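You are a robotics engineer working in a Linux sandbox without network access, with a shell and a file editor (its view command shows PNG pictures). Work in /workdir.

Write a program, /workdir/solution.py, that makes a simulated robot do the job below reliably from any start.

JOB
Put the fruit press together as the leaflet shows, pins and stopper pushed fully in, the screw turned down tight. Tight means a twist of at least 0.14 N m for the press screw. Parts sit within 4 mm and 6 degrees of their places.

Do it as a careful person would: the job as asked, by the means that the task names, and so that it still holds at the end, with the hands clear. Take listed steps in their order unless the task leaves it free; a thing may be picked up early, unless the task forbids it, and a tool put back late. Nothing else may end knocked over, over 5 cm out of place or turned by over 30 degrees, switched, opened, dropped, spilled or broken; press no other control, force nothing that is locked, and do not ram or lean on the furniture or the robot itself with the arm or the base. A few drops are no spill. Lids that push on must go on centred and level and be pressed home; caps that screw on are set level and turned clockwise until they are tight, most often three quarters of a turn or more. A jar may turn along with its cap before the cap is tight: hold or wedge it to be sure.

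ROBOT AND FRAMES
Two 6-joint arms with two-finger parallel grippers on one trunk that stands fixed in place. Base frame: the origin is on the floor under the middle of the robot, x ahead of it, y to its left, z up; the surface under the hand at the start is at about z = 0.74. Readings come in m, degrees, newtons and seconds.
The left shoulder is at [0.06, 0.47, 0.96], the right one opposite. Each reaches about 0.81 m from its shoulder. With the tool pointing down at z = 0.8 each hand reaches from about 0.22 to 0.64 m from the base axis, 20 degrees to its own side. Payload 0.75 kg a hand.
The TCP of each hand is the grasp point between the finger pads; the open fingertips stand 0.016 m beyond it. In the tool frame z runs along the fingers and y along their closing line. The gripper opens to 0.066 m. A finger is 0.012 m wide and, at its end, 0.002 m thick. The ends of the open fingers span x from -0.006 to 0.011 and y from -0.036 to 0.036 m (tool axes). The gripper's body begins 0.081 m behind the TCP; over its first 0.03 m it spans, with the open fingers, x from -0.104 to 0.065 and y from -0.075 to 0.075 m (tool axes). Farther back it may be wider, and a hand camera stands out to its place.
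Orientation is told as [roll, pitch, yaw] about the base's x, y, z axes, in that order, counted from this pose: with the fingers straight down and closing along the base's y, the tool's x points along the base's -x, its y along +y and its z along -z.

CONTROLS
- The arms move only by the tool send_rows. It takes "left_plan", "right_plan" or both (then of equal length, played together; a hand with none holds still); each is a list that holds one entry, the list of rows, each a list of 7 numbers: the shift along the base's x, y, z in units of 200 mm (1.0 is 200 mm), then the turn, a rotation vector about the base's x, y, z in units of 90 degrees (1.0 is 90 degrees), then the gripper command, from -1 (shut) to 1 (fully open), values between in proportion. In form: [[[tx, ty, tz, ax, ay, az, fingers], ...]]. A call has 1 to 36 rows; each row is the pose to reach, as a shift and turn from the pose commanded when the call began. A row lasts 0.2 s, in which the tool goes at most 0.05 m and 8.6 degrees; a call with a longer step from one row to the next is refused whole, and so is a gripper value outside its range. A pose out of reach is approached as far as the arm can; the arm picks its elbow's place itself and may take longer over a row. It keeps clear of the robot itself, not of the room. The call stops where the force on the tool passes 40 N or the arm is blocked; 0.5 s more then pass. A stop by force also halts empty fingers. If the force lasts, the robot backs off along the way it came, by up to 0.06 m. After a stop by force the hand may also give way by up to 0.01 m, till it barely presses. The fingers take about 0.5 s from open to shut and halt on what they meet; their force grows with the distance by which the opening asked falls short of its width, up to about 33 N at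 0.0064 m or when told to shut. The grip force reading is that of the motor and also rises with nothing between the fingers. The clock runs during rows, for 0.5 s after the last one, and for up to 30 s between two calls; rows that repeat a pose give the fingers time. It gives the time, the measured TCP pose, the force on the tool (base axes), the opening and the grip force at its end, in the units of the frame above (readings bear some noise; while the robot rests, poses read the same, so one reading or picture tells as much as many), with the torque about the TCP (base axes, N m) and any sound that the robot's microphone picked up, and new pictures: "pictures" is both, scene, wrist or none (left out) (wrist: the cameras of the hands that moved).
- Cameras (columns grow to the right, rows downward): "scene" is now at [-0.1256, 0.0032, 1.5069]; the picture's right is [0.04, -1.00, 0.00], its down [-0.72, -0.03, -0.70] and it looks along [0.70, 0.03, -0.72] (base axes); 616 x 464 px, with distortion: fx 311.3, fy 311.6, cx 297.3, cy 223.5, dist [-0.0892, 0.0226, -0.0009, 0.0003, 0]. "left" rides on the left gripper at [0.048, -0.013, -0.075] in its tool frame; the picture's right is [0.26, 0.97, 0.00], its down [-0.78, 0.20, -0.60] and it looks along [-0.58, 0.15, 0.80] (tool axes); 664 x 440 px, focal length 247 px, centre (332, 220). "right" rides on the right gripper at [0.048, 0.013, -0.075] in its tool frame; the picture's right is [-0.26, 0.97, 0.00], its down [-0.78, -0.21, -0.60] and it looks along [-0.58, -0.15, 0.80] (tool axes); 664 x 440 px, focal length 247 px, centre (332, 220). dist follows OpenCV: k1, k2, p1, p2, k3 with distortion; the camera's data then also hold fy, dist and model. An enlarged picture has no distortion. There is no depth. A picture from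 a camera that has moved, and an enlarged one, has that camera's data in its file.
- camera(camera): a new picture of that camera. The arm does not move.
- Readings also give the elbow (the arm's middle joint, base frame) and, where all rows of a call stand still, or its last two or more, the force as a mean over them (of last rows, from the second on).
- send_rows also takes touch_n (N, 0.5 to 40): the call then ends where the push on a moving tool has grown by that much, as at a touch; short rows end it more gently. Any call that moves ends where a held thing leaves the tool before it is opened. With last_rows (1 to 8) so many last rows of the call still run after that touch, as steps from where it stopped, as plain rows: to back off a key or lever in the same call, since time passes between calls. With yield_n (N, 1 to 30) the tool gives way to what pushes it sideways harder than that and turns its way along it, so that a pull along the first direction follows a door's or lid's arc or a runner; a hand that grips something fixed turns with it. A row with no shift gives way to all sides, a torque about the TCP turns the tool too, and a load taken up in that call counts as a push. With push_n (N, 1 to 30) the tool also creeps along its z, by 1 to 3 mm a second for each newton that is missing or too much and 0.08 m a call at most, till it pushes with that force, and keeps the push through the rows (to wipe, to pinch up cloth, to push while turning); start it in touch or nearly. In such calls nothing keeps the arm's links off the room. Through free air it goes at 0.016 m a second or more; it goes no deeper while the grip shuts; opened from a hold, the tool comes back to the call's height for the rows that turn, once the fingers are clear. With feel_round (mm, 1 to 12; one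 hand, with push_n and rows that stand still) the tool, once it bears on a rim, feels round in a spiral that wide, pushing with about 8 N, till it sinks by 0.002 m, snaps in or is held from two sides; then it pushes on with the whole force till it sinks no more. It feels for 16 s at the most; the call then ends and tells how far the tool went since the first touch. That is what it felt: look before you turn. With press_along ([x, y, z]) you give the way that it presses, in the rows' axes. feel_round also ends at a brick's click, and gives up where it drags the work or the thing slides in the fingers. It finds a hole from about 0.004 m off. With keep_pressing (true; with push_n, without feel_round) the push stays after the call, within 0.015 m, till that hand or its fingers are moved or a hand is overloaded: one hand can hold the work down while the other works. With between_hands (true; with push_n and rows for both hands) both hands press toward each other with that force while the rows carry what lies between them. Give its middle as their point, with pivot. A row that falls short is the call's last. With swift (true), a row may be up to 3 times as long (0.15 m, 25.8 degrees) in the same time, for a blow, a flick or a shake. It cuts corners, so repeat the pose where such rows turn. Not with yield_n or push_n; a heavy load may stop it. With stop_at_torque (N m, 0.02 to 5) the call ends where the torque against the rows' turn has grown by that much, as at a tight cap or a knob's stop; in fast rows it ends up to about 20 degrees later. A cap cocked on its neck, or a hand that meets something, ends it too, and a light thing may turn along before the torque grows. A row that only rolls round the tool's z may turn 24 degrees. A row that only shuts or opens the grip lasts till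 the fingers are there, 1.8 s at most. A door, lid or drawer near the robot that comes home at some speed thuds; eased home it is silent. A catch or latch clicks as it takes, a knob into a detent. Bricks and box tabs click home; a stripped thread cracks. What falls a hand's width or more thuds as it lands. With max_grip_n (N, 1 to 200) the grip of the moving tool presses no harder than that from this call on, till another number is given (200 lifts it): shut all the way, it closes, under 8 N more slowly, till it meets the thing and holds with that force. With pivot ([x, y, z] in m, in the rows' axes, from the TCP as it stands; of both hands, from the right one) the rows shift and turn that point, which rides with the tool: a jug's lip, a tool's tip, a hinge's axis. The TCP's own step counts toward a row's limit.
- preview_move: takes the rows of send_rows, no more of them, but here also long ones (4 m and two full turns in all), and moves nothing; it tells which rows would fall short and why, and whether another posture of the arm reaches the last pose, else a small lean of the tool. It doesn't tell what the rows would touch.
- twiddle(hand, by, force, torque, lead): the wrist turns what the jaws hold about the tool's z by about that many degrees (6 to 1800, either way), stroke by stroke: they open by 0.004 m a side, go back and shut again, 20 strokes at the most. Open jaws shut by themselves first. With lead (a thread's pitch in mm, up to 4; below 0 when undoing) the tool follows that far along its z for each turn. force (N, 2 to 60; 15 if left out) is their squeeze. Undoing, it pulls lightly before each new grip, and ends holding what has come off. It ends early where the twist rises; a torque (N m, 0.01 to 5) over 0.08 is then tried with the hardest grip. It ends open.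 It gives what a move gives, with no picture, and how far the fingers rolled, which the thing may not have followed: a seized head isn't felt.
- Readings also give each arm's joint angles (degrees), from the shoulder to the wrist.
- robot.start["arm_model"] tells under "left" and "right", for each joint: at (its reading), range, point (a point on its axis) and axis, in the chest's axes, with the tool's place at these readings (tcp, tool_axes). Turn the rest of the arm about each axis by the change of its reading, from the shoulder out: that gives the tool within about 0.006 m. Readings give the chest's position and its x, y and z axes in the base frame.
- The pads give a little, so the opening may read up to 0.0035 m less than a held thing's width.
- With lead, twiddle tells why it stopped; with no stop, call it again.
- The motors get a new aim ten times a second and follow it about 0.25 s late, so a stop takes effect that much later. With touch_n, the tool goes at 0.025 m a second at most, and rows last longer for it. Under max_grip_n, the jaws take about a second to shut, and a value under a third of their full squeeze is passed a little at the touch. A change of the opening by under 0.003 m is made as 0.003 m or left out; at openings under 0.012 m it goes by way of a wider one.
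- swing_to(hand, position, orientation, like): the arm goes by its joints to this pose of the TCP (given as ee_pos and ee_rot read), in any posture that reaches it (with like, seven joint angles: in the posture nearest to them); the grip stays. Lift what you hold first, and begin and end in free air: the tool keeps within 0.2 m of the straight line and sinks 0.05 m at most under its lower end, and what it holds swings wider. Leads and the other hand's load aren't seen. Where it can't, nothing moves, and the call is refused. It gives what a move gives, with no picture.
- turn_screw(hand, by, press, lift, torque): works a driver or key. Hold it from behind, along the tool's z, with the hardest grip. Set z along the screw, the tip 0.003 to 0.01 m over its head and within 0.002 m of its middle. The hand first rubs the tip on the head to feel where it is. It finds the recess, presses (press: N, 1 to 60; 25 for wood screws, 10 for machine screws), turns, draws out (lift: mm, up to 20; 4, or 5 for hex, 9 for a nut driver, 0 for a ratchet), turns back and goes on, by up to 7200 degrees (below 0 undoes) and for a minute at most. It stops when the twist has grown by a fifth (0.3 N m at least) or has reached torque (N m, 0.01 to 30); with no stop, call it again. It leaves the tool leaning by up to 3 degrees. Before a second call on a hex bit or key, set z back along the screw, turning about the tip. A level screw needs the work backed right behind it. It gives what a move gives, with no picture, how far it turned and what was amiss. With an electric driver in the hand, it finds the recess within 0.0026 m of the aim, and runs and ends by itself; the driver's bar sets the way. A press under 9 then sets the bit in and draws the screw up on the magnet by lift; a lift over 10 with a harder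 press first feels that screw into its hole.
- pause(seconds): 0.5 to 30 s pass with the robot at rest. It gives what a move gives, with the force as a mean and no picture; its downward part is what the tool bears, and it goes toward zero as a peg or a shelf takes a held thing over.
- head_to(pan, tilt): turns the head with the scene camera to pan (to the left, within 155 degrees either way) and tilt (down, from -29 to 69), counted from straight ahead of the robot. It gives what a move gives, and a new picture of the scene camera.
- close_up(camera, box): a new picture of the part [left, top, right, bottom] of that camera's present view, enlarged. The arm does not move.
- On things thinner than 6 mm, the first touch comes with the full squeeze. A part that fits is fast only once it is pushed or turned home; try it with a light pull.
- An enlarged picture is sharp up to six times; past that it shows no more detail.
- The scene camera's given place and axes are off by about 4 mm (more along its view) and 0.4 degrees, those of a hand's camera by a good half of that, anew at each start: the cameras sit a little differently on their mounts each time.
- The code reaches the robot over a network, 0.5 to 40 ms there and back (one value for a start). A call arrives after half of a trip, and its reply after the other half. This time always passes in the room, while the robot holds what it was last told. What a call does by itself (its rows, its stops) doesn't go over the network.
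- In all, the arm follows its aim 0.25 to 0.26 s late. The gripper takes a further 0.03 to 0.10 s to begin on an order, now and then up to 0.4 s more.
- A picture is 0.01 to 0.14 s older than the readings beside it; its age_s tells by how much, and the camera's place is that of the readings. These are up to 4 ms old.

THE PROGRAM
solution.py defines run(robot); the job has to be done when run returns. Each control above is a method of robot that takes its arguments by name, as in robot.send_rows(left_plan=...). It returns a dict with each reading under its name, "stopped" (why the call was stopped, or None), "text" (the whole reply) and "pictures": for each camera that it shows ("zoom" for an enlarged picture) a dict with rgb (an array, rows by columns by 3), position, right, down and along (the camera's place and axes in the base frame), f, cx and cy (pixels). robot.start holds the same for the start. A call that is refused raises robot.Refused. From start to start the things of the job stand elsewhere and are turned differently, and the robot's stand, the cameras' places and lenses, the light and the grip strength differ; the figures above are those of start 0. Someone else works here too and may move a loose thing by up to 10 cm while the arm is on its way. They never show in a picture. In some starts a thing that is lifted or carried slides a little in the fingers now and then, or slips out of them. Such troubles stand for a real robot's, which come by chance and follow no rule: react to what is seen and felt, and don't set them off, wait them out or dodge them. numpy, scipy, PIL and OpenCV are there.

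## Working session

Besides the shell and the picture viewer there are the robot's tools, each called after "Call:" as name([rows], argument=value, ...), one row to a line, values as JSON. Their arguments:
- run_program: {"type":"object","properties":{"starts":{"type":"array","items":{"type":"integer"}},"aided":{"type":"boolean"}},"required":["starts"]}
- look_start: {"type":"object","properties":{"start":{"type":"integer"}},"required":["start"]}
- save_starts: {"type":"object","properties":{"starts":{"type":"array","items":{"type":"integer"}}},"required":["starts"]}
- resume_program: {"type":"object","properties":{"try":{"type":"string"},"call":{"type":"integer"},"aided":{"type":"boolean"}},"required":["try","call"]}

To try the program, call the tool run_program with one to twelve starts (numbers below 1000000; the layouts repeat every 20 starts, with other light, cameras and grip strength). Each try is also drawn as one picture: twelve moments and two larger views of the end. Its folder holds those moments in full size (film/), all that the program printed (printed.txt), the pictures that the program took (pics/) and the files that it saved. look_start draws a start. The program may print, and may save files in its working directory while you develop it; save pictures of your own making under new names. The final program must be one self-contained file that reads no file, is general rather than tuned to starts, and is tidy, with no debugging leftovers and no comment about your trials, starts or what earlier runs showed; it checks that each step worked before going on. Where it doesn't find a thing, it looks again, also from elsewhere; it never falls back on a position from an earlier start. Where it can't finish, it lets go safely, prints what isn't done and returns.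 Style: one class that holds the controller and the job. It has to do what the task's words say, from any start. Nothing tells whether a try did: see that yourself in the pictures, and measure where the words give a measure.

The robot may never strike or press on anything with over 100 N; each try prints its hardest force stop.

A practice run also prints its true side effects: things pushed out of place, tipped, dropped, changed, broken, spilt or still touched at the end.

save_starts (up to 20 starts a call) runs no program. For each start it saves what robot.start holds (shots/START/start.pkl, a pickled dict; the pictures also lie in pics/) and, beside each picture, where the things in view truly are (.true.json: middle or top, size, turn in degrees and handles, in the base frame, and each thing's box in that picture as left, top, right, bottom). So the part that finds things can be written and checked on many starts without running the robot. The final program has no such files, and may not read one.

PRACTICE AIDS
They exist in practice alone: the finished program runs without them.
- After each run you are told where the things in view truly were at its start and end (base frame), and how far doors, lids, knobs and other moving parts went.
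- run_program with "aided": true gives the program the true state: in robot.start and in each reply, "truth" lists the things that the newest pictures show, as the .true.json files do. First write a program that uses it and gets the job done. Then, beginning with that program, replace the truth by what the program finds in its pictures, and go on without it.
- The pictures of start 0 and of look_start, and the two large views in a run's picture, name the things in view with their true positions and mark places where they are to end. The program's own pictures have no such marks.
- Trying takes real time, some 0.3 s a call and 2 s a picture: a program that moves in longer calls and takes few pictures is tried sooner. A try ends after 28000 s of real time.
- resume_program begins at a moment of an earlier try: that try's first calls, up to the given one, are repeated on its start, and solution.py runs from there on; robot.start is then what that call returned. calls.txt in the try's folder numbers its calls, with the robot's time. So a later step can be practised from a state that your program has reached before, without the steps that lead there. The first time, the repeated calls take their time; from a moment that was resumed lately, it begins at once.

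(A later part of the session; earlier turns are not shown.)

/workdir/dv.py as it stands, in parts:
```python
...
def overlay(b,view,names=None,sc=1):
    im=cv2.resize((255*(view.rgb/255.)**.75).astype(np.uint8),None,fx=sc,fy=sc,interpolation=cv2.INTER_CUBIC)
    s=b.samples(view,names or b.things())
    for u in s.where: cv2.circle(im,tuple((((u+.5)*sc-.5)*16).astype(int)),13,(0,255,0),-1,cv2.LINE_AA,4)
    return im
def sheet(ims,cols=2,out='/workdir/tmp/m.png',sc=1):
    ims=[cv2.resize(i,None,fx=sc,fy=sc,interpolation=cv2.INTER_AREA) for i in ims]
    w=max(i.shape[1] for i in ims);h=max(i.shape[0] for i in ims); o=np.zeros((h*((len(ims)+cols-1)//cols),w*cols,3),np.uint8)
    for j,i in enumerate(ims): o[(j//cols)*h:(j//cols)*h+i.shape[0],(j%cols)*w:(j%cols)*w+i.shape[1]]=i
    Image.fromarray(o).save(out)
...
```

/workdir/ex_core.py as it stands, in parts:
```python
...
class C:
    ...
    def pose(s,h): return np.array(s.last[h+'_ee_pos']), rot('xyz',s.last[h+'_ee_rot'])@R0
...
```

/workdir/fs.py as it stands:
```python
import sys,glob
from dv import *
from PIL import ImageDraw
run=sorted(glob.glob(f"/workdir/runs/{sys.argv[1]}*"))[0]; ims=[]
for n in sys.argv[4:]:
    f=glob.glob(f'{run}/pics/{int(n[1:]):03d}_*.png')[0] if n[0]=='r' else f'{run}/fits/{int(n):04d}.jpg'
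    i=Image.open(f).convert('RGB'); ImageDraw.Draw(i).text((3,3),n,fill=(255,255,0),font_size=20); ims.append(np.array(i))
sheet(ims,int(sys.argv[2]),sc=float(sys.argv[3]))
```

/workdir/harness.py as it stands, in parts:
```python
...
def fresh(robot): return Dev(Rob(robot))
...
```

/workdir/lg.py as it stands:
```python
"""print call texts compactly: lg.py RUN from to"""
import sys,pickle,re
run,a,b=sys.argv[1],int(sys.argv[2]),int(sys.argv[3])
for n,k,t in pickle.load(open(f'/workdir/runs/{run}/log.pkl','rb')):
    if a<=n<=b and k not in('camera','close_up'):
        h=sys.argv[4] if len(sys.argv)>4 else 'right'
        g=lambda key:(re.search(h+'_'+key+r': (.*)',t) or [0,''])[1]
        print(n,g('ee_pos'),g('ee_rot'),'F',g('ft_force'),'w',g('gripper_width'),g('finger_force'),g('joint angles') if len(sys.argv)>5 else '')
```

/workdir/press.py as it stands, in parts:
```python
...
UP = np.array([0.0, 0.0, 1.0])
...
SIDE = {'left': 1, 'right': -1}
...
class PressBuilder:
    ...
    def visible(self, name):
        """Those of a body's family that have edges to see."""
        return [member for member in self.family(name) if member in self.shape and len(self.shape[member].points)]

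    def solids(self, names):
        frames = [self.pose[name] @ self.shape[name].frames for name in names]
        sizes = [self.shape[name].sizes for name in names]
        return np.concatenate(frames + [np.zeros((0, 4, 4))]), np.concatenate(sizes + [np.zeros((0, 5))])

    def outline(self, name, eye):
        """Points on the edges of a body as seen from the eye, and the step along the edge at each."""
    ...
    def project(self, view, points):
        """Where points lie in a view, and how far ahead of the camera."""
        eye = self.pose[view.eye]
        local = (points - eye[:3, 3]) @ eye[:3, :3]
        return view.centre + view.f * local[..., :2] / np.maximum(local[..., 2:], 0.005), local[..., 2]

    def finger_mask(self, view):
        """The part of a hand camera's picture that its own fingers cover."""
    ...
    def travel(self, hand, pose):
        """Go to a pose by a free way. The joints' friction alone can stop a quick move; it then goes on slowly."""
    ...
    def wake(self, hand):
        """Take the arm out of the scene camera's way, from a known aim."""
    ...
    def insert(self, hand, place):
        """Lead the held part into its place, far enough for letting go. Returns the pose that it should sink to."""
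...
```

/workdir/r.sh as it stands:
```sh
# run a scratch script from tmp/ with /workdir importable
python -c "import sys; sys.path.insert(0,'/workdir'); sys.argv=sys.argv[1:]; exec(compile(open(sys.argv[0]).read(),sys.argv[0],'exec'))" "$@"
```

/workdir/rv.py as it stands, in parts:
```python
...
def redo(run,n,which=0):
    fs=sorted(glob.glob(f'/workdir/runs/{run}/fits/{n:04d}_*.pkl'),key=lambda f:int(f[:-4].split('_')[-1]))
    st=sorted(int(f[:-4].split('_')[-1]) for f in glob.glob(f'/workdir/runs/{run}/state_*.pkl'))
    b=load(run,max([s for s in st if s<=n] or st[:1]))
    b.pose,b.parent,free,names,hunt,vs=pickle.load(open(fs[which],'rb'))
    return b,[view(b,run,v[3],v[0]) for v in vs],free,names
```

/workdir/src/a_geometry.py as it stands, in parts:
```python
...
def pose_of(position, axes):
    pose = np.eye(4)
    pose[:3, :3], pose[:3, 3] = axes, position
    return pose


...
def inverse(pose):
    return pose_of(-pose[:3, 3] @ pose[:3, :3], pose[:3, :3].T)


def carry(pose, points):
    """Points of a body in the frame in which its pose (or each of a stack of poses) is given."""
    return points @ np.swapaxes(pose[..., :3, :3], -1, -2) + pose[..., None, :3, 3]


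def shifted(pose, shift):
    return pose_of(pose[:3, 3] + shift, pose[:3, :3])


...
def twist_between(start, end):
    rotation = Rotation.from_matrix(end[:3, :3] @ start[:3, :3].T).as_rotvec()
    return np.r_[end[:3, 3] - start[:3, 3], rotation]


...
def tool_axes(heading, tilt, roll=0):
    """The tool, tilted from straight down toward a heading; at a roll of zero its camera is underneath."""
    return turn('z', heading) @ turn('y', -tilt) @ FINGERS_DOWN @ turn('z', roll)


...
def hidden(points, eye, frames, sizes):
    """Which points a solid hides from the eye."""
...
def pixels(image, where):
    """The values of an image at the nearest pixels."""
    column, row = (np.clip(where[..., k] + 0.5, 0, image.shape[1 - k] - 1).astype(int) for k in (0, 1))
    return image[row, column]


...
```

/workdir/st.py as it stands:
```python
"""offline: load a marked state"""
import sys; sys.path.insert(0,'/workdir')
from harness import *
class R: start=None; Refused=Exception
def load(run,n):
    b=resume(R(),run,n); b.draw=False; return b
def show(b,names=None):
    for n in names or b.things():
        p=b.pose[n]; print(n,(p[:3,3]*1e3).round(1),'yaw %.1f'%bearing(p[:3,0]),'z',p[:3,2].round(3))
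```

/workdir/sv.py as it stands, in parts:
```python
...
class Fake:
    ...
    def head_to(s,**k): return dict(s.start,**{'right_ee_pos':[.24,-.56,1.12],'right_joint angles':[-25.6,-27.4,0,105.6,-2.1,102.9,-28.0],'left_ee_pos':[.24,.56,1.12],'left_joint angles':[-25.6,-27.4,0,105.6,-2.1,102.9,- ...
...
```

View /workdir/tmp/m.png

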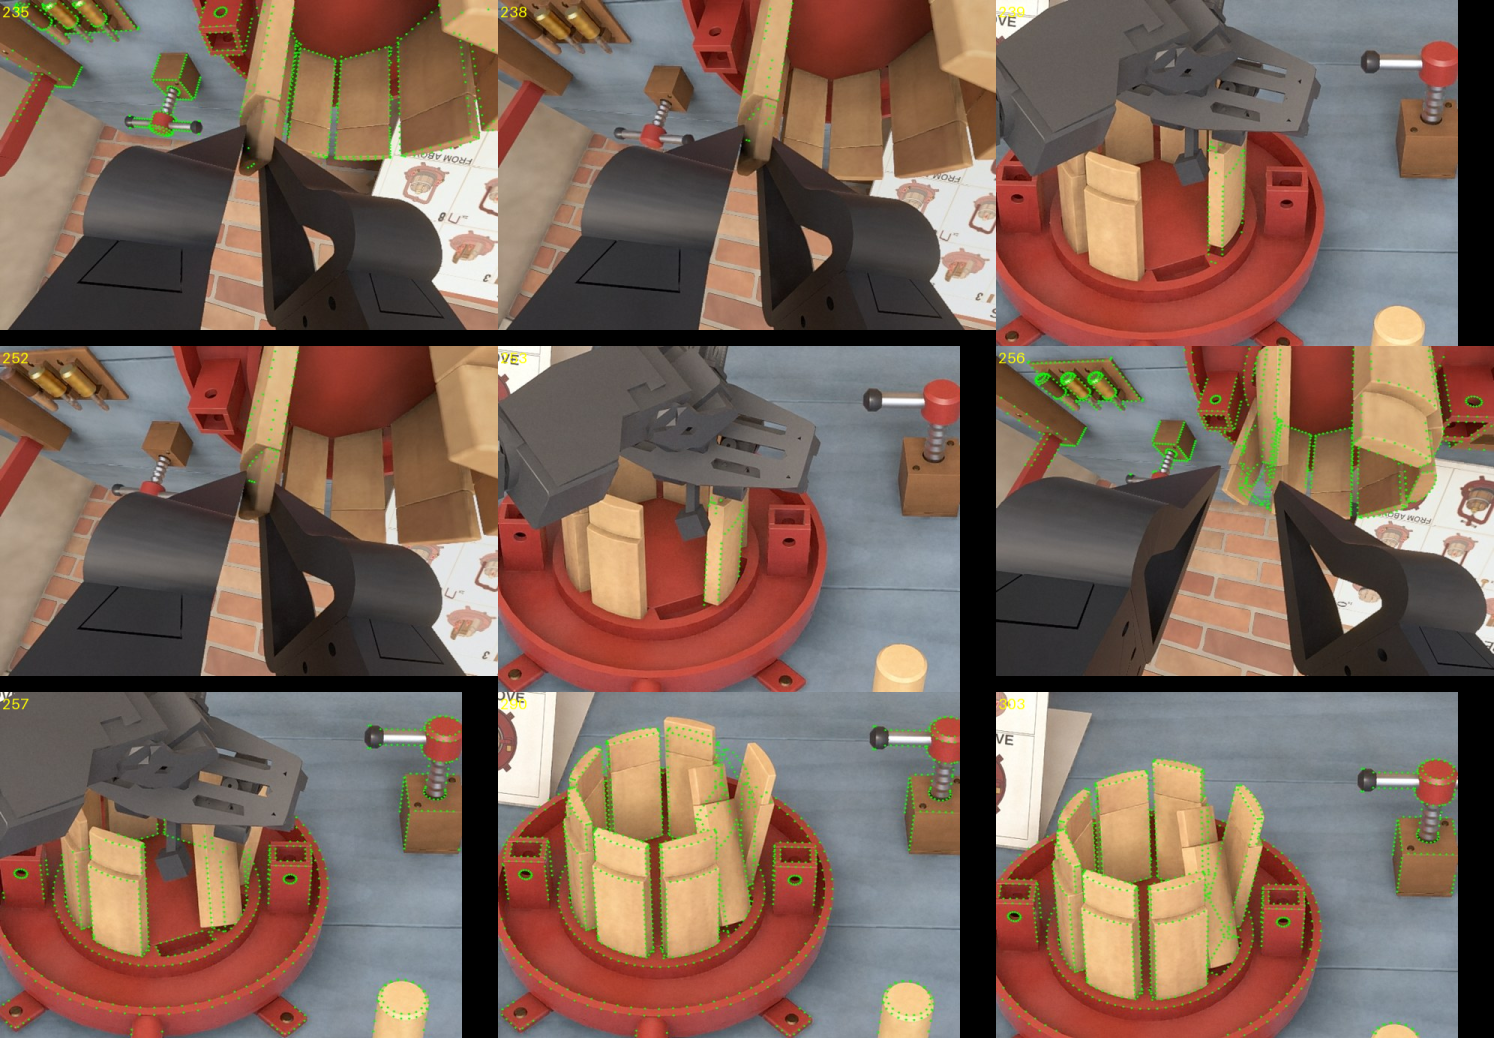

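```bash
cd /workdir && cat > tmp/t1.py <<'E'
from rv import *
run='042_start46'; ims=[]
for n in (233,236,239):
    b,views,free,names=redo(run,n); hand='left'; name='stave 0'; body='left grip'; doubt=free[body]
    print(n,'in hand',twist_between(np.eye(4),inverse(b.pose[hand])@b.pose[name])*S6)
    p0=b.pose[name]
    r=b.fit(views,free); print(' first %.2f %.2f'%(r.overall,r.share[name]),twist_between(p0,b.pose[name])*S6)
    ims+=[overlay(b,v,[name],2)[:880,:1232] for v in views]
    first=b.pose[body]
    for slide,scale in ((0,1),(0,4),(.004,2),(.008,2),(.012,2),(.017,2)):
        b.put(body,shifted(first,-slide*UP)); t=b.fit(views,{body:scale*doubt},b.visible(body))
        print('  ',slide,scale,'ev %.1f shown %.0f'%(t.evidence,t.shown),twist_between(p0,b.pose[name])*S6,[round(b.fit([v],{body:doubt*.001},[name],False).overall,2) for v in views])
sheet([ims[0][:440,300:900],ims[2][:440,300:900],ims[4][:440,300:900],ims[1][200:760,300:900],ims[3][200:760,300:900],ims[5][200:760,300:900]],3,sc=.85)
E
sh r.sh tmp/t1.py
```

```text
233 in hand [  71.5    -2.5    83.08  104.   -104.    -38.02]
 first 0.89 0.88 [-0.26  0.92 -0.    0.23 -0.02 -0.18]
   0 1 ev 47.3 shown 94 [-0.25  0.92 -0.    0.23 -0.03 -0.19] [np.float64(0.69), np.float64(0.95)]
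   0 4 ev 47.3 shown 94 [-0.25  0.92 -0.01  0.23 -0.03 -0.19] [np.float64(0.69), np.float64(0.95)]
   0.004 2 ev 47.3 shown 94 [-0.25  0.92 -0.01  0.23 -0.04 -0.18] [np.float64(0.69), np.float64(0.95)]
   0.008 2 ev 32.6 shown 96 [-0.14  0.95 -4.6   0.22  0.02 -0.38] [np.float64(0.5), np.float64(0.83)]
   0.012 2 ev 37.4 shown 99 [-1.3   0.18 -7.25 -0.16  0.61 -0.61] [np.float64(0.46), np.float64(0.89)]
   0.017 2 ev 26.0 shown 110 [ -1.21   0.27 -18.07  -0.11   0.64  -0.65] [np.float64(0.39), np.float64(0.72)]
236 in hand [  70.46   -1.02   83.4   104.37 -103.25  -37.41]
 first 0.82 0.68 [-0.22 -1.02  0.26 -0.42 -0.03 -0.29]
   0 1 ev 23.9 shown 85 [-0.29 -1.04  0.32 -0.44 -0.09 -0.36] [np.float64(0.55), np.float64(0.77)]
   0 4 ev 27.3 shown 84 [-1.06 -1.05  0.8  -0.26  0.76 -1.03] [np.float64(0.64), np.float64(0.76)]
   0.004 2 ev 29.5 shown 86 [-0.19 -1.07  0.14 -0.45 -0.01 -0.39] [np.float64(0.58), np.float64(0.77)]
   0.008 2 ev 20.0 shown 95 [-1.05 -1.33 -7.56 -0.46  0.43 -1.1 ] [np.float64(0.48), np.float64(0.65)]
   0.012 2 ev 16.0 shown 100 [ -1.42  -1.25 -11.82  -0.47   0.72  -0.79] [np.float64(0.55), np.float64(0.52)]
   0.017 2 ev 8.0 shown 105 [ -1.7   -1.39 -16.32  -0.52   0.84  -1.06] [np.float64(0.42), np.float64(0.44)]
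239 in hand [  69.76    0.03   91.87  107.48 -103.7   -34.74]
 first 0.81 0.55 [ 0.16 -0.08 -0.01  0.   -0.14  0.24]
   0 1 ev 19.8 shown 98 [ 0.17 -0.08  0.04 -0.03 -0.18  0.41] [np.float64(0.44), np.float64(0.7)]
   0 4 ev 21.2 shown 97 [-2.32 -0.18  2.69 -0.2   0.56  1.14] [np.float64(0.29), np.float64(0.78)]
   0.004 2 ev 10.4 shown 104 [ 3.75 -0.52 -3.32 -0.24 -1.74  0.22] [np.float64(0.46), np.float64(0.52)]
   0.008 2 ev 17.6 shown 106 [ 1.4  -0.16 -7.6  -0.15 -0.72  0.79] [np.float64(0.4), np.float64(0.63)]
   0.012 2 ev 1.0 shown 100 [ -0.97  -0.97 -11.94  -0.36   0.36  -0.63] [np.float64(0.38), np.float64(0.41)]
   0.017 2 ev 7.6 shown 104 [ -1.06  -0.15 -16.93  -0.12   0.34   0.65] [np.float64(0.4), np.float64(0.54)]
```

View /workdir/tmp/m.png

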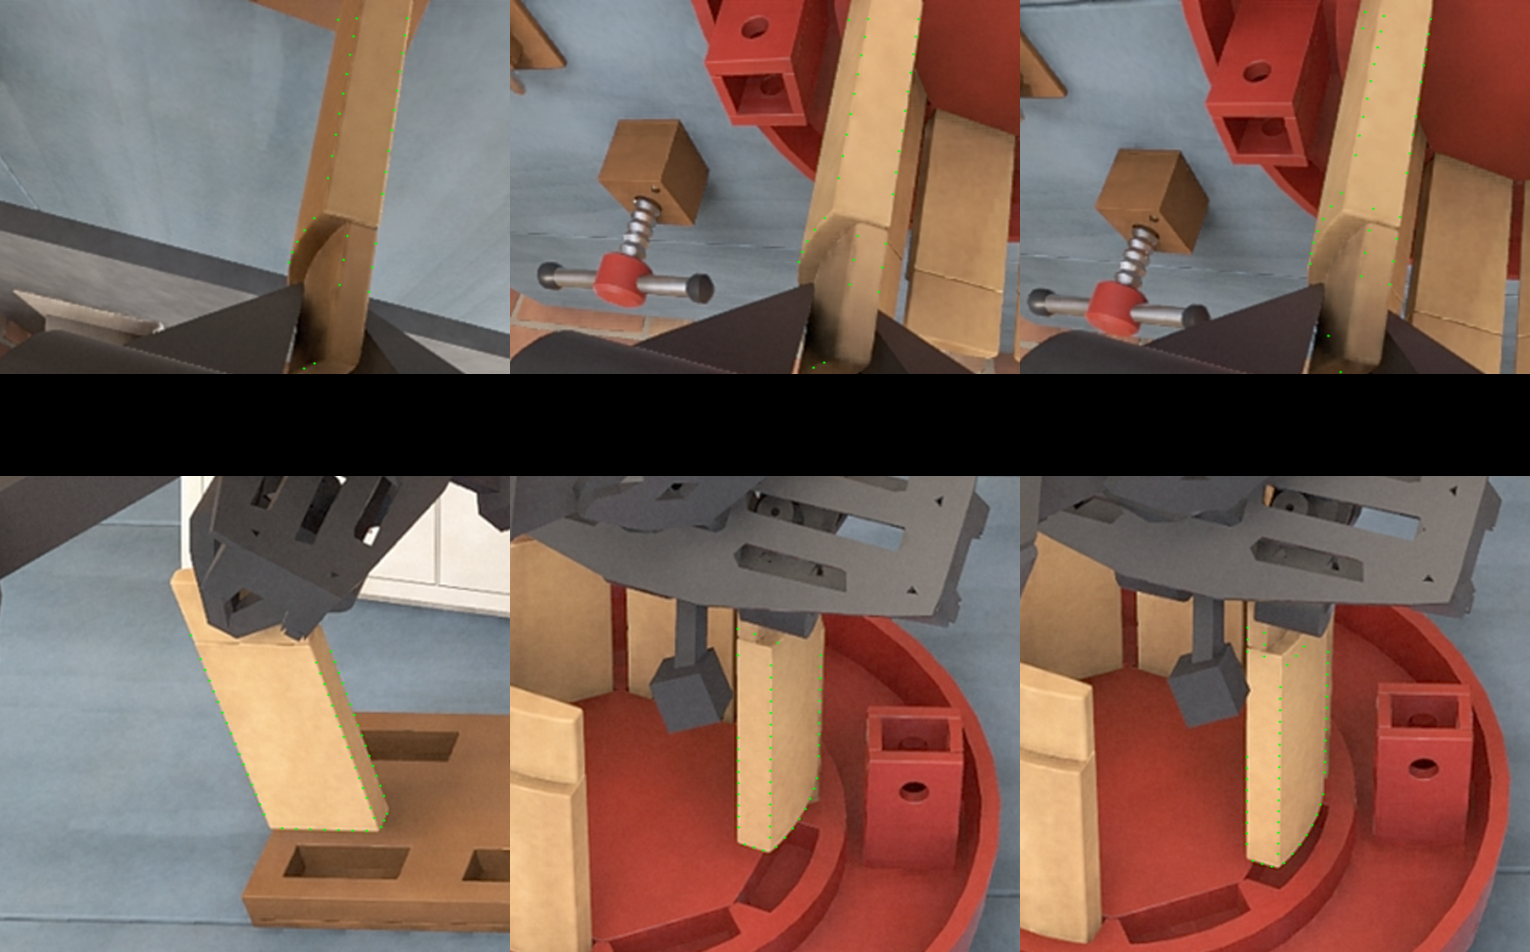

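```bash
cd /workdir && cat > tmp/t1.py <<'E'
from rv import *
run='042_start46'
b,views,free,names=redo(run,236); name='stave 0'; v=views[0]
b.fit(views,free)
eye=b.pose[v.eye][:3,3]; P,S=b.outline(name,eye); L=carry(inverse(b.pose[name]),P)*1e3
print('eye',carry(inverse(b.pose[name]),eye[None])*1e3)
w,d=b.project(v,P); fm=pixels(b.finger_mask(v),w)
screens=[n for n in b.shape if n!='leaflet' and not n.startswith('left')]
h=hidden(P,eye,*b.solids(screens))
for k in np.flatnonzero(L[:,2]>87): print(L[k].round(1),w[k].round(),fm[k],h[k])
E
sh r.sh tmp/t1.py | head -40
```

```text
eye [[ 12.26 -85.29 135.47]]
[  4.8 -16.4  87.8] [335. 128.] False False
[  5.8 -11.7  87.8] [329. 135.] False False
[ 6.4 -7.1 87.8] [325. 141.] False False
[ 6.8 -2.4 87.8] [321. 148.] False False
[ 6.8  2.4 87.8] [319. 154.] False False
[ 6.4  7.1 87.8] [318. 159.] True False
[ 5.8 11.7 87.8] [318. 164.] True False
[ 4.8 16.4 87.8] [319. 169.] True False
[ -1.4 -19.4  91.6] [354. 138.] False False
[ -1.4 -19.4  96.5] [352. 152.] False False
[ -1.4 -19.4 101.4] [349. 167.] False False
[ -1.4 -19.4 106.3] [347. 182.] True False
[ -1.4 -19.4 111.2] [344. 198.] True False
[ -6.8 -19.4  91.6] [371. 143.] False False
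[ -6.8 -19.4  96.5] [369. 157.] False False
[ -6.8 -19.4 101.4] [366. 171.] False False
[ -6.8 -19.4 106.3] [364. 186.] True False
[ -6.8 -19.4 111.2] [362. 202.] True False
[-6.8 19.4 91.6] [341. 186.] True True
[-6.8 19.4 96.5] [339. 195.] True True
[ -6.8  19.4 101.4] [337. 206.] False True
[ -6.8  19.4 106.3] [335. 216.] False True
[ -6.8  19.4 111.2] [334. 226.] False True
[-1.4 19.4 91.6] [329. 183.] True True
[-1.4 19.4 96.5] [327. 193.] True True
[ -1.4  19.4 101.4] [326. 203.] True True
[ -1.4  19.4 106.3] [324. 213.] True True
[ -1.4  19.4 111.2] [322. 224.] True True
[ -0.1 -14.8 115. ] [334. 213.] False False
[  0.9  -9.9 115. ] [328. 216.] False False
[  1.5  -5.  115. ] [324. 219.] True False
[  1.7  -0.  115. ] [321. 222.] True False
[  1.5   5.  115. ] [319. 224.] True False
[  0.9   9.9 115. ] [318. 227.] True False
[ -0.1  14.8 115. ] [319. 230.] True False
[ -2.5 -19.4 115. ] [346. 211.] True False
[ -4.1 -19.4 115. ] [351. 212.] True False
[ -5.7 -19.4 115. ] [357. 213.] True False
[ -6.8 -15.  115. ] [356. 217.] True False
```

```bash
cd /workdir && grep -v '^$' runs/042_start49/printed.txt | awk '$1>=272 && $1<=316 || /^# 28/' | cut -c1-150 | head -40; echo; grep -v '^$' runs/042_start47/printed.txt | awk '$1>=268 && $1<=282 || /^# 27/' | cut -c1-150;  python fs.py 042_start49 2 0.8 295 485
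```

```text
274   sight wide hoop all 0.84 part 0.92/452 hand [ 1.1 -2.1 -0.8  0.1  0.   0.2] part [ 0.  -0.1 -0.1  0.2  0.  -0. ] w 25.9
277 slid 0 [-0.2  0.7  9.6  0.4  0.3  0.3]
278 slid 0 [-0.9  1.2 18.1  0.6  0.4  0.4]
279 slid 0 [ 1.3 -0.4 26.8  0.  -0.   0.4]
281   sight wide hoop all 0.87 part 0.89/302 hand [ 0.6 -0.4 -0.5  0.  -0.   0.1] part [ 0.9  0.6 -1.2  1.   0.6  0.1] w 2.3
281 leave 0.0 -0.01
# 282 STOP stopped in row 5 (left hand): the held thing left the tool; the commanded pose is now the measured one
289 glance wide hoop 0.25/289 leaflet 0.00/0
290 stock wide hoop 0.23 249.0
291 recognise wide hoop 0.255 28.0 [0.58 0.05 0.82] [0.1  0.09 0.99]
292 match wide hoop 0.362 [0.7  0.16 0.76] [0. 0. 1.]
293 recognise wide hoop 0.277 48.0 [0.7  0.15 0.76] [-0.02 -0.01  1.  ]
293 match wide hoop 0.335 [0.68 0.13 0.87] [0. 0. 1.]
294 recognise wide hoop 0.227 55.0 [0.68 0.12 0.87] [0.03 0.02 1.  ]
294 match wide hoop 0.763 [0.75 0.22 0.82] [-0.16  0.98  0.14]
295 recognise wide hoop 0.732 157.979 [0.76 0.22 0.82] [-0.17  0.98  0.14]
298 glance leaflet 0.00/0
299 leans [ 0.34  0.17  0.06  0.03 -0.34  0.04  0.24  0.01]
299 >> wide hoop left 0.702 [71.   -8.98 27.52] [ 0.    0.64 -0.77] 0.3
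303   sight wide hoop all 0.68 part 0.52/351 hand [-0.3  1.2 -0.1 -0.2  0.1 -0. ] part [-0.2  0.1 -0.8  0.   0.  -0. ] w 27.0
315 glance leaflet 0.00/0
316 stock wide hoop 0.728 212.819

268   sight wide hoop all 0.83 part 0.75/145 hand [-0.8 -0.8 -0.   0.2 -0.1  0.1] part [-0.8 -0.5  0.3 -0.  -0.   0.2] w 2.6
270 settled True [-0.4  0.3 17.5 -0.  -0.1  0.3]
271 pressed [-0.4  1.3  7.3  0.1  0.3  0.5]
274   sight wide hoop all 0.83 part 0.74/141 hand [-0.  -0.1  0.   0.   0.   0. ] part [-0.1 -0.1 -0.2 -0.   0.2 -0. ] w 2.7
274 in -10.0 [ 0.  -0.6 10.6 -0.3  0.2  0.4]
# 275 heard: thud
278 << seat wide hoop share 0.69 short 2.3 aside 1.9 lean 0.3
282 glance leaflet 0.00/0
```

View /workdir/tmp/m.png

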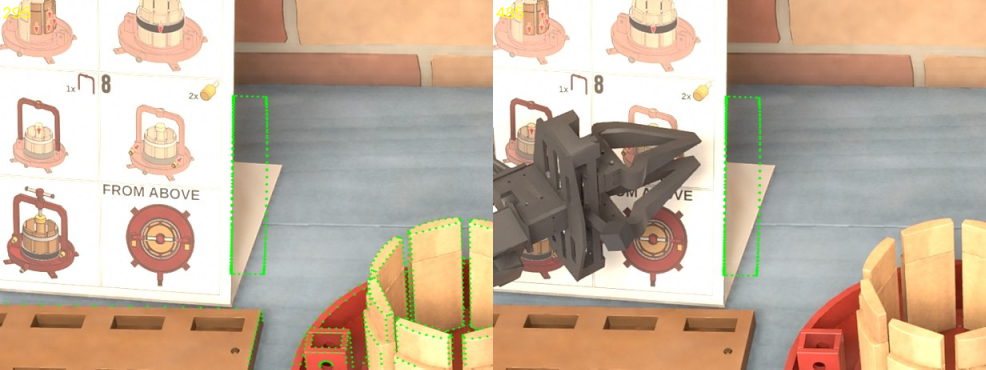

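```bash
cd /workdir && grep -v '^$' runs/042_start45/printed.txt | awk '$1>=520 && $1<=575 || /^# 57/' | grep -v slid | cut -c1-150 | head -30; python lg.py 042_start45 574 575 left j; echo; grep -v '^$' runs/042_start51/printed.txt | awk '($1>=640 && $1<=700) || /^# 6/' | cut -c1-170 | head -40; python lg.py 042_start51 648 664 right j
```

```text
524   sight pin 1 all 0.53 part 0.80/84 hand [-0.1  1.  -1.   0.1 -0.2 -0.2] part [ 0.   0.6 -0.3 -0.  -0.1 -0.6] w 16.6
527   sight pin 1 all 0.74 part 0.68/79 hand [-0.  -1.4  1.3  0.1 -0.   0.1] part [-0.  -1.3  1.3  0.1  0.1  0.3] w 16.6
535   sight pin 1 all 0.68 part 0.58/116 hand [ 0.6 -0.3  0.3 -0.   0.   0. ] part [ 0.5 -1.  -1.  -0.  -0.2 -0.1] w 25.7
535 >> pin 1 left 3.008 [-11.    -0.   -27.67] [ 1.  0. -0.] 0.8
540   sight pin 1 all 0.49 part 0.49/49 hand [ 0.7  1.1  0.3  0.1 -0.   0. ] part [-1.2 -1.8 -0.6 -0.   0.2 -0.4] w 38.0
549   sight pin 1 all 0.45 part 0.45/36 hand [ 0.  0.  0. -0. -0. -0.] part [ 0.4 -0.1  0.5 -0.2  0.1  0.2] w 16.4
551 leave inf 0.024
555   sight pin 1 all 0.46 part 0.48/16 hand [0. 0. 0. 0. 0. 0.] part [ 0.1  0.2 -0.9  0.1  1.   0.1] w 16.4
558   sight pin 1 all 0.52 part 0.52/15 hand [0. 0. 0. 0. 0. 0.] part [-0.1 -0.1 -0.1  0.  -0.1 -0. ] w 16.4
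569 glance pin 1 0.16/38 leaflet 0.00/0
570 stock pin 1 0.527 52.0
573 glance cradle 0.59/87 leaflet 0.00/0
573 spot [ 0.35 -0.    0.75] [1. 0. 0.] 1.749 1.515
# 574 left hand out of reach, approached as far as the arm can: row 31 (row 31: the arm would meet the robot's body; short by 0.009 m and 1.0 degrees)
# 575 left hand out of reach, approached as far as the arm can: row 1 (row 1: the arm would meet the robot's body; short by 0.012 m and 1.0 degrees)
574 [0.2851, -0.0063, 0.8242] [-6.2, -57.0, 2.8] F [-0.9, 9.9, 4.8] w 0.0385 0.0 [82.9, 43.1, 0.0, 90.3, -71.5, 60.3, 129.0]
575 [0.2845, -0.0064, 0.8213] [-6.3, -57.1, 2.9] F [-1.1, 8.9, 4.1] w 0.0385 0.2 [83.0, 43.5, 0.0, 90.3, -71.6, 60.2, 129.4]

640 glance cap 0.56/42 pin 0 0.56/46 leaflet 0.00/0
640 >> screw right 0.766 [-4.13  0.   67.28] [ 0.94  0.   -0.34] 0.5
643   sight screw all 0.66 part 0.71/103 hand [-0.2 -0.4  0.5  0.1 -0.1 -0. ] part [-0.2 -0.  -0.   0.2 -0.3  0.1] w 35.6
646 slid 1 [-2.6  0.1  1.5  0.1  0.5 -0. ]
647 slid 0 [-0.3  0.1  8.7  0.1 -0.1 -0.1]
648 slid 0 [ 1.9  1.1 20.   0.1 -0.3  0.1]
649 slid 0 [ 1.5  1.6 44.   0.4 -0.3  0.2]
650 slid 0 [-0.1  0.7 56.7  0.4 -0.2  0. ]
652   sight screw all 0.57 part 0.53/71 hand [-0.7 -0.9 -0.7 -0.  -0.   0. ] part [-3.9 -2.1 -0.4 -0.6  2.5  0.2] w 15.0
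652 leave 0.243 0.036
# 653 STOP stopped in row 6 (right hand): the arm was blocked; the commanded pose is now the measured one
656 slid 0 [ 0.9  1.  21.7  0.8 -0.6 -0.1]
657 slid 0 [ 0.3  1.5 37.   0.9 -0.7  0.2]
659   sight screw all 0.67 part 0.66/137 hand [-0.3 -1.1 -0.9  0.2 -0.1 -0. ] part [ -0.5   3.8  -0.1   2.8   0.2 -11.5] w 15.0
659 leave 0.0 0.042
# 660 STOP stopped in row 6 (right hand): the force on the tool passed its limit at 40 N (the readings are from after the stop); the commanded pose is now the measured on
664   sight screw all 0.62 part 0.62/92 hand [-1.  -0.7 -1.3  0.  -0.1 -0. ] part [-1.3 -0.8 -1.5  0.   0.2 -0.1] w 15.0
667   sight screw all 0.61 part 0.62/92 hand [-0.1 -0.2 -0.4  0.1 -0.1  0. ] part [-0.1 -0.2 -0.3  0.  -0.1 -0. ] w 15.0
670 settled False [ 0.4  0.7  4.3  0.2  0.1 -0.1]
671 pressed [ 0.4 -0.1 -3.2  0.2 -0.1 -0.2]
672 slid 0 [ -0.6  -0.5 -11.6  -0.    0.1  -0.1]
673 slid 0 [  1.    1.1 -23.    0.3   0.   -0. ]
674 slid 0 [  0.4   0.6 -38.8   0.2  -0.3   0.1]
675 slid 1 [  0.1   0.  -39.6  -0.   -0.3   0.1]
676 slid 2 [ -0.1   0.8 -39.7   0.3  -0.1   0. ]
677 slid 0 [ -0.    1.1 -41.8   0.1  -0.2   0.1]
679   sight screw all 0.68 part 0.62/74 hand [ 0.6  0.1  1.2  0.1 -0.3 -0.3] part [-1.  -1.8 -0.3 -1.   0.4 -3.1] w 15.0
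679 in 42.0 [ -1.   -0.7 -42.1  -0.9   0.2  -3. ]
680 slid 0 [ -0.1   0.2 -33.9   0.1  -0.1   0.1]
681 slid 0 [  0.3  -0.1 -25.7   0.3   0.1  -0.1]
682 slid 0 [  1.5   1.5 -13.8   0.3  -0.3  -0. ]
683 slid 0 [ 1.9  1.7  0.4  0.7 -0.4 -0.1]
684 slid 0 [ 0.8  2.3  9.9  0.4 -0.3  0. ]
687   sight screw all 0.65 part 0.65/93 hand [ 0.3 -0.1  0.1  0.  -0.   0.1] part [ 0.2 -0.   0.3 -0.   0.1  0.1] w 15.0
690 settled False [ 0.1  0.7  2.3  0.1  0.1 -0.2]
691 pressed [ 1.2  0.1 -1.5  0.3 -0.4 -0.1]
692 pressed [-0.9  1.  -5.1  0.2  0.1  0.2]
693 slid 0 [ -1.4   1.2 -16.    0.1   0.3   0.3]
694 slid 0 [  0.   -0.5 -31.4   0.   -0.   -0.1]
695 slid 0 [ -0.5  -0.5 -41.9  -0.    0.2  -0.3]
648 [0.6755, -0.1634, 0.8276] [9.7, -69.1, -9.4] F [0.9, 1.6, -3.0] w 0.015 33.0 [35.3, 56.6, 0.0, 69.6, -108.0, 33.8, 128.5]
649 [0.6752, -0.163, 0.8518] [10.4, -69.1, -10.0] F [-1.8, -2.0, -2.0] w 0.015 33.1 [35.3, 53.5, 0.0, 70.7, -105.4, 33.0, 125.5]
650 [0.6738, -0.1638, 0.8647] [10.5, -69.0, -10.2] F [8.3, 6.3, -6.2] w 0.015 33.1 [35.4, 51.7, 0.0, 71.4, -103.5, 32.9, 123.5]
653 [0.6725, -0.1665, 0.882] [-2.0, -64.3, 0.2] F [4.7, 3.9, -1.9] w 0.015 33.2 [35.6, 49.6, 0.0, 68.3, -84.9, 33.6, 101.4]
654 [0.5649, 0.0187, 1.1465] [10.4, -70.1, 46.4] F [10.3, 7.7, -2.4] w 0.015 32.3 [39.3, 36.2, 0.0, 44.8, 31.9, 33.8, -30.0]
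655 [0.58, 0.0442, 1.0624] [9.2, -71.2, 49.7] F [15.9, 10.1, -1.5] w 0.015 33.1 [39.7, 43.8, 0.0, 48.0, 47.6, 25.7, -48.1]
656 [0.5801, 0.0444, 1.0842] [9.5, -72.2, 49.4] F [-4.2, -3.0, -3.6] w 0.015 32.8 [39.7, 43.5, 0.0, 45.1, 44.6, 27.2, -44.5]
657 [0.5791, 0.0449, 1.0997] [9.4, -72.4, 49.8] F [3.2, 1.4, -2.1] w 0.015 32.8 [39.7, 43.6, 0.0, 41.8, 41.4, 29.5, -40.8]
660 [0.617, -0.0086, 1.0623] [8.6, -63.0, 37.2] F [-15.8, -10.7, -7.1] w 0.015 33.5 [37.3, 42.6, 0.0, 45.1, 17.1, 30.4, -14.8]
661 [0.6756, -0.1617, 0.9124] [5.8, -68.4, 5.1] F [4.2, 3.5, -2.1] w 0.015 32.8 [32.1, 44.0, 0.0, 75.8, -108.8, 20.4, 120.2]
662 [0.6728, -0.1618, 0.8625] [6.8, -68.1, 5.2] F [6.5, 2.1, -5.6] w 0.015 33.2 [31.8, 48.9, 0.0, 77.0, -124.8, 22.0, 136.9]
```

```bash
cd /workdir && cat > solution.py <<'E'
import sys; sys.path.insert(0,'/workdir')
from harness import *
import re
def run(robot):
    b=fresh(robot)
    for h in SIDE: b.wake(h)
    aim=b.arms['left'].aim; out=[]
    for y,z,tilt,roll in ((0,.78,0,0),(0,.78,0,180),(0,.85,0,0),(0,.9,0,0),(0,.824,57,180),(0,.824,57,0),(0,.78,30,0),(0,.9,57,0),(.25,.78,0,0),(.25,.824,57,0),(.0,.87,80,0)):
        poses=[pose_of([x,y,z],tool_axes(0,tilt,roll)) for x in np.arange(.42,.08,-.01)]
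        poses=[shifted(poses[0],.2*UP)]+poses
        rows=[[*(twist_between(aim,p)/np.repeat([.2,np.pi/2],3)).tolist(),0] for p in poses]
        r=robot.preview_move(left_plan=[rows]); out.append(((y,z,tilt,roll),r['text']))
    pickle.dump(out,open('prev.pkl','wb'))
    b.travel('left',pose_of([.42,.3,1.0],tool_axes(-60,-10,0))); robot.camera(camera='left')
    robot.head_to(pan=0,tilt=69)
E
```

```text
(no output)
```

Call:
run_program(starts=[45])

```text
start 45: the program ran to its end; ended at 14 s after 18 calls; force stops 0; side effects: none; picture: runs/043_start45/film.png
truly, at the start (base frame, m): basket stave middle [0.6, 0.441, 0.801], turned -90.0 degrees; basket stave middle [0.6, 0.377, 0.801], turned -90.0 degrees; basket stave middle [0.6, 0.313, 0.801], turned -90.0 degrees; basket stave middle [0.6, 0.249, 0.801], turned -90.0 degrees; basket stave middle [0.66, 0.441, 0.801], turned -90.0 degrees; basket stave middle [0.66, 0.377, 0.801], turned -90.0 degrees; basket stave middle [0.66, 0.313, 0.801], turned -90.0 degrees; basket stave middle [0.66, 0.249, 0.801], turned -90.0 degrees; wide black hoop middle [0.391, 0.148, 0.753], turned -109.0 degrees; narrow bright hoop middle [0.414, 0.398, 0.748], turned -128.0 degrees; press plunger middle [0.44, -0.134, 0.807], turned -71.0 degrees; thrust cap middle [0.475, -0.252, 0.75], turned -108.0 degrees; press yoke middle [0.565, -0.385, 0.856], turned 0.0 degrees; yoke pin middle [0.601, -0.213, 0.761], turned -90.0 degrees; yoke pin middle [0.601, -0.255, 0.761], turned -90.0 degrees; spout stopper middle [0.601, -0.297, 0.761], turned -90.0 degrees
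truly, at the end (base frame, m): basket stave middle [0.6, 0.441, 0.801], turned -90.0 degrees; basket stave middle [0.6, 0.377, 0.801], turned -90.0 degrees; basket stave middle [0.6, 0.313, 0.801], turned -90.0 degrees; basket stave middle [0.6, 0.249, 0.801], turned -90.0 degrees; basket stave middle [0.66, 0.441, 0.801], turned -90.0 degrees; basket stave middle [0.66, 0.377, 0.801], turned -90.0 degrees; basket stave middle [0.66, 0.313, 0.801], turned -90.0 degrees; basket stave middle [0.66, 0.249, 0.801], turned -90.0 degrees; wide black hoop middle [0.391, 0.148, 0.753], turned -109.0 degrees; narrow bright hoop middle [0.414, 0.398, 0.748], turned -128.0 degrees; press plunger middle [0.44, -0.134, 0.807], turned -71.0 degrees; thrust cap middle [0.475, -0.252, 0.75], turned -108.0 degrees; press yoke middle [0.565, -0.385, 0.856], turned 0.0 degrees; yoke pin middle [0.601, -0.213, 0.761], turned -90.0 degrees; yoke pin middle [0.601, -0.255, 0.761], turned -90.0 degrees; spout stopper middle [0.601, -0.297, 0.761], turned -90.0 degrees
# 3 right hand out of reach, approached as far as the arm can: row 6 (row 6: joint 5 at its end (1 is at the shoulder); short by 0.007 m and 0.0 degrees)
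```

```bash
cd /workdir && python -c "
import pickle
for k,t in pickle.load(open('runs/043_start45/prev.pkl','rb')): print(k,t[:330].replace('\n',' '))"; ls runs/043_start45/pics | grep png | tail -3
```

```text
(0, 0.78, 0, 0) left hand would fall short: row 1, 2, 24, 25, 26, 27, 28, 29, 30, 31, 32, 33, 34, 35 (row 1: the arm is stretched; short by 0.033 m and 0.0 degrees; no clear posture reaches the last pose from here)
(0, 0.78, 0, 180) left hand would fall short: row 1, 2, 24, 25, 26, 27, 28, 29, 30, 31, 32, 33, 34, 35 (row 1: the arm is stretched; short by 0.033 m and 10.0 degrees; no clear posture reaches the last pose from here)
(0, 0.85, 0, 0) left hand would fall short: row 1, 2, 26, 27, 28, 29, 30, 31, 32, 33, 34, 35 (row 1: the arm is stretched; short by 0.068 m and 0.0 degrees; no clear posture reaches the last pose from here)
(0, 0.9, 0, 0) left hand would fall short: row 1, 2 (row 1: the arm is stretched; short by 0.099 m and 0.0 degrees; another posture of the arm reaches the last pose)
(0, 0.824, 57, 180) left hand would fall short: row 11, 12, 13, 14, 15, 16, 17, 18, 19, 20, 21, 22, 23, 24, 25, 26, 27, 28, 29, 30, 31, 32, 33, 34, 35 (row 11: the arm would meet the robot's body; short by 0.009 m and 0.0 degrees; no clear posture reaches the last pose from here)
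(0, 0.824, 57, 0) left hand would fall short: row 16, 17, 18, 19, 20, 21, 22, 23, 24, 25, 26, 27, 28, 29, 30, 31, 32, 33, 34, 35 (row 16: the arm would meet the robot's body; short by 0.005 m and 0.0 degrees; no clear posture reaches the last pose from here)
(0, 0.78, 30, 0) left hand would fall short: row 17, 18, 19, 20, 21, 22, 23, 24, 25, 26, 27, 28, 29, 30, 31, 32, 33, 34, 35 (row 17: the arm would meet the robot's body; short by 0.006 m and 0.0 degrees; no clear posture reaches the last pose from here)
(0, 0.9, 57, 0) every row is in reach
(0.25, 0.78, 0, 0) left hand would fall short: row 24, 25, 26, 27, 28, 29, 30, 31, 32, 33, 34, 35 (row 24: the arm would meet the robot's body; short by 0.007 m and 0.0 degrees; no clear posture reaches the last pose from here)
(0.25, 0.824, 57, 0) left hand would fall short: row 16, 17, 18, 19, 20, 21, 22, 23, 24, 25, 26, 27, 28, 29, 30, 31, 32, 33, 34, 35 (row 16: the arm would meet the robot's body; short by 0.005 m and 0.0 degrees; no clear posture reaches the last pose from here)
(0.0, 0.87, 80, 0) left hand would fall short: row 17, 18, 19, 20, 21, 22, 23, 24, 25, 26, 27, 28, 29, 30, 31, 32, 33, 34, 35 (row 17: the arm would meet the robot's body; short by 0.008 m and 0.0 degrees; no clear posture reaches the last pose from here; it does with the tool turned by [-2.0, 11.0, -10.0] degrees about the base axes)
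000_scene.png
019_left.png
020_scene.png
```

```bash
cd /workdir && grep -v '^$' runs/042_start51/printed.txt | awk '($1>=820 && $1<=1040) || /Mishap/' | grep -vE "slid|glance|settled|spot" | cut -c1-150 | tail -n +2 | head -70; grep -v '^$' runs/042_start52/printed.txt | awk '($1>=680 && $1<=750)' | grep -vE "slid|glance|settled|spot" | cut -c1-150
```

```text
820 step 8 114.635 [ 0.6 -1.1  4.7]
821 step 10 114.605 [-3.9 -0.3  2. ]
825 screw 0.68 0.67 [  3.05   0.77 179.93] 105.852 yoke [-1.59  0.38 23.72] 1.964
827 yoke off -5.856
827 poke yoke 3.259 left [-0.02 -0.97 -0.26] 12.0
830   sight yoke all 0.61 part 0.72/286 hand [-0.7 -0.6  0.6  0.   0.1  0.1] part [-0.4 -0.2  0.3 -0.  -0.1 -0.1] w 0.0
834 poked [ 0.8  2.  -0.4  0.2 -0.3 -0.3]
838 yoke off 0.377
838 regrip pin 0 0.5
841   sight pin 0 all 0.71 part 0.69/48 hand [ 0.3  0.7  0.4 -0.  -0.  -0. ] part [-0.7  0.2 -0.2  0.  -1.  -0.2] w 39.0
849   sight pin 0 all 0.66 part 0.71/21 hand [ 0.   0.2 -0.  -0.  -0.  -0. ] part [-0.2  0.  -0.1 -0.1  0.3 -0. ] w 16.3
849 pushed 5 [ 0.3  0.2 -1.1  0.   0.1 -0.1]
854 << seat pin 0 share 0.54 short 1.5 aside 0.3 lean 4.6
854 regrip pin 1 0.991
857   sight pin 1 all 0.60 part 0.36/58 hand [ 0.  -0.3  0.2  0.   0.2 -0. ] part [-0.4  0.3  0.1  0.1  1.2 -0. ] w 38.0
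Mishap: the pin 1 is not where it was.
862 stock pin 1 0.563 51.946
863 yoke off -0.016
863 regrip pin 0 0.6
866   sight pin 0 all 0.70 part 0.37/44 hand [ 1.2  0.5 -0.   0.  -0.2 -0.2] part [-0.2  0.1  0.1  0.1  3.3 -0.9] w 37.3
Mishap: the pin 0 is not where it was.
871 stock pin 0 0.63 50.981
872 yoke off 0.055
872 regrip pin 0 0.6
875   sight pin 0 all 0.69 part 0.76/46 hand [ 0.2  0.8  0.3  0.  -0.   0.1] part [ 0.8  0.3 -0.  -0.  -1.1 -0. ] w 37.3
881   sight pin 0 all 0.68 part 0.75/21 hand [-0.   0.   0.  -0.  -0.1 -0.1] part [ 0.  -0.1 -0.1 -0.1  0.6 -0.2] w 16.3
881 pushed 5 [-0.4 -0.7 -1.3  0.   0.6 -0.2]
886 << seat pin 0 share 0.56 short 1.4 aside 0.4 lean 4.6
886 regrip pin 1 0.979
889   sight pin 1 all 0.64 part 0.74/64 hand [-0.  -0.3  0.4  0.1  0.3  0.1] part [ 0.7  0.2 -0.1  0.  -0.6 -0.6] w 38.0
897   sight pin 1 all 0.61 part 0.64/23 hand [ 0.5  0.3 -0.1 -0.   0.   0.1] part [ 0.3  0.4 -0.2  0.   0.6  0.2] w 16.3
897 pushed 5 [-0.3  0.8 -1.8  0.   0.8  0.3]
901 << seat pin 1 share 0.56 short 2.2 aside 0.5 lean 4.5
901 regrip pin 1 1.077
904   sight pin 1 all 0.64 part 0.72/56 hand [ 0.3 -0.1  0.1  0.1  0.2  0.1] part [ 0.3  0.3 -0.   0.  -0.  -0.4] w 38.3
912   sight pin 1 all 0.65 part 0.69/23 hand [ 0.3  0.3  0.1 -0.   0.   0.1] part [0.5 0.4 0.4 0.  0.8 0.2] w 16.3
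912 pushed 5 [-0.9  0.8  0.   0.   0.9  0.3]
916 << seat pin 1 share 0.58 short 1.9 aside 0.5 lean 3.9
916 regrip pin 1 1.23
919   sight pin 1 all 0.65 part 0.73/63 hand [ 0.3 -0.3  0.2  0.1  0.2  0. ] part [ 0.5  0.4 -0.   0.  -0.3 -0.4] w 38.3
925   sight pin 1 all 0.64 part 0.69/23 hand [0.4 0.2 0.  0.  0.1 0. ] part [ 0.2  0.3 -0.3  0.1  0.7  0.1] w 16.4
925 pushed 5 [-0.6  1.1 -1.5  0.   0.8 -0.1]
929 << seat pin 1 share 0.60 short 2.0 aside 0.5 lean 4.2
929 regrip pin 1 1.229
933   sight pin 1 all 0.67 part 0.59/51 hand [ 0.1 -0.3 -0.2  0.  -0.1 -0. ] part [ 0.6  0.3  0.1  0.1 -0.7 -0.6] w 38.4
941   sight pin 1 all 0.64 part 0.40/34 hand [ 0.5  0.2 -0.1  0.1  0.1  0. ] part [ 1.   0.1 -0.2  0.   0.4 -0.1] w 16.3
941 pushed 5 [ 0.3  0.9  0.2 -0.  -0.3 -0.2]
947 << seat pin 1 share 0.54 short 4.7 aside 0.5 lean 4.4
947 regrip pin 1 0.781
950   sight pin 1 all 0.67 part 0.33/51 hand [ 0.2 -0.2  0.4  0.1  0.3 -0.1] part [ 0.2  0.   0.2  0.2  2.6 -0.3] w 38.3
Mishap: the pin 1 is not where it was.
955 stock pin 1 0.648 50.911
956 yoke off -0.034
956 regrip pin 0 0.7
959   sight pin 0 all 0.72 part 0.76/46 hand [-0.   0.6  0.1 -0.   0.1 -0. ] part [ 0.6  0.1 -0.   0.  -0.2 -0.4] w 37.3
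964   sight pin 0 all 0.71 part 0.77/23 hand [-0.1 -0.2  0.2 -0.  -0.  -0. ] part [-0.2 -0.3  0.  -0.   0.7 -0.1] w 16.3
964 pushed 5 [-0.  -0.4 -1.4  0.   0.4 -0.1]
969 << seat pin 0 share 0.59 short 1.7 aside 0.5 lean 4.5
969 regrip pin 1 0.548
972   sight pin 1 all 0.68 part 0.58/49 hand [ 0.4 -0.   0.5  0.1  0.4 -0.1] part [ 0.9  1.3  0.2 -0.1 -1.8  1. ] w 38.3
979   sight pin 1 all 0.64 part 0.68/25 hand [0.5 0.3 0.  0.  0.  0.1] part [ 0.4  0.4 -0.1  0.1  0.   0.1] w 16.3
979 pushed 5 [-0.8  0.1 -0.6  0.   0.2  0.6]
984 << seat pin 1 share 0.56 short 2.1 aside 0.6 lean 5.5
984 regrip pin 1 0.968
988   sight pin 1 all 0.62 part 0.57/54 hand [ 0.  -0.2 -0.2  0.1 -0.   0. ] part [ 0.5 -0.5 -0.1  0.1 -0.6 -1.3] w 38.2
996   sight pin 1 all 0.66 part 0.51/31 hand [ 0.3  0.  -0.2  0.   0.  -0. ] part [ 0.2 -0.2 -0.1 -0.1 -0.1 -0.3] w 16.3
996 pushed 5 [ 0.2  0.5 -0.7 -0.  -0.6  0.1]
1002 << seat pin 1 share 0.57 short 2.1 aside 0.6 lean 4.4
1002 regrip pin 1 1.248
1005   sight pin 1 all 0.62 part 0.73/65 hand [ 0.1 -0.2  0.1  0.1  0.1  0. ] part [ 0.2 -0.1 -0.1  0.1  0.2 -0.8] w 38.2
681 screw 0.66 0.64 [  3.61  -0.69 179.88] 115.224 yoke [-1.07  0.22 23.77] 1.878
683 yoke off -5.888
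683 poke yoke 3.026 left [-0.01 -0.97 -0.26] 12.5
686   sight yoke all 0.59 part 0.75/282 hand [-0.8 -0.8  1.6 -0.1 -0.   0. ] part [-0.4 -0.2  0.2  0.  -0.   0.1] w 0.0
690 poked [ 0.4  0.6 -3.9  0.4  0.2 -0.1]
694 yoke off 0.298
694 regrip pin 0 1.192
698   sight pin 0 all 0.62 part 0.82/46 hand [ 0.1  0.2  0.9 -0.1  0.3 -0.1] part [-1.1  0.2 -0.2  0.1 -0.5 -1. ] w 39.2
703   sight pin 0 all 0.59 part 0.84/22 hand [-1.1  0.4  0.7  0.1  0.1  0.1] part [-1.6  0.4  1.1  0.1  0.7  0.1] w 16.3
703 pushed 5 [-0.5  0.9 -0.   0.   0.6  0. ]
707 << seat pin 0 share 0.89 short 1.6 aside 0.4 lean 5.0
707 regrip pin 1 0.6
710   sight pin 1 all 0.58 part 0.39/59 hand [ 1.2  1.4  0.2  0.2  0.2 -0.2] part [-0.7  0.4  0.   0.4  1.2 -4. ] w 38.1
716 stock screw 0.688 102.064
717 stock pin 1 0.836 51.735
718 yoke off 0.15
718 regrip pin 0 1.624
721   sight pin 0 all 0.63 part 0.80/43 hand [ 0.9  0.3  0.1 -0.  -0.2 -0.1] part [ 0.7  0.2  0.1  0.  -0.2 -0.4] w 38.3
726   sight pin 0 all 0.65 part 0.75/21 hand [-0.2 -0.  -0.1 -0.  -0.  -0.1] part [-0.1 -0.2  0.1 -0.1  0.7 -0.2] w 16.3
726 pushed 5 [-0.2  0.2 -1.1  0.   0.6 -0.4]
730 << seat pin 0 share 0.87 short 1.4 aside 0.3 lean 5.2
730 regrip pin 1 0.6
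733   sight pin 1 all 0.66 part 0.80/63 hand [ 1.   1.  -0.1  0.1  0.3 -0.1] part [-0.1  0.5  0.2  0.   0.3 -0.2] w 38.1
741   sight pin 1 all 0.59 part 0.80/22 hand [-0.8  0.3  1.4 -0.3 -0.  -0.4] part [-1.   0.1  1.4 -0.2  0.3 -0.3] w 16.3
741 pushed 5 [-1.7  0.2 -0.1  0.   0.4  0.1]
744   sight pin 1 all 0.58 part 0.76/22 hand [-0.4  0.   0.2 -0.  -0.  -0.1] part [-0.5  0.1  0.   0.   0.3  0.1] w 16.3
744 pushed 8 [-1.9 -0.1 -0.3  0.   0.5  0.6]
747   sight pin 1 all 0.58 part 0.72/21 hand [-0.4 -0.4  0.2  0.1 -0.   0.1] part [-0.5 -0.3  0.2  0.1  0.1  0.2] w 16.3
747 pushed 11 [-2.  -0.8 -0.4  0.   0.5  0.6]
```

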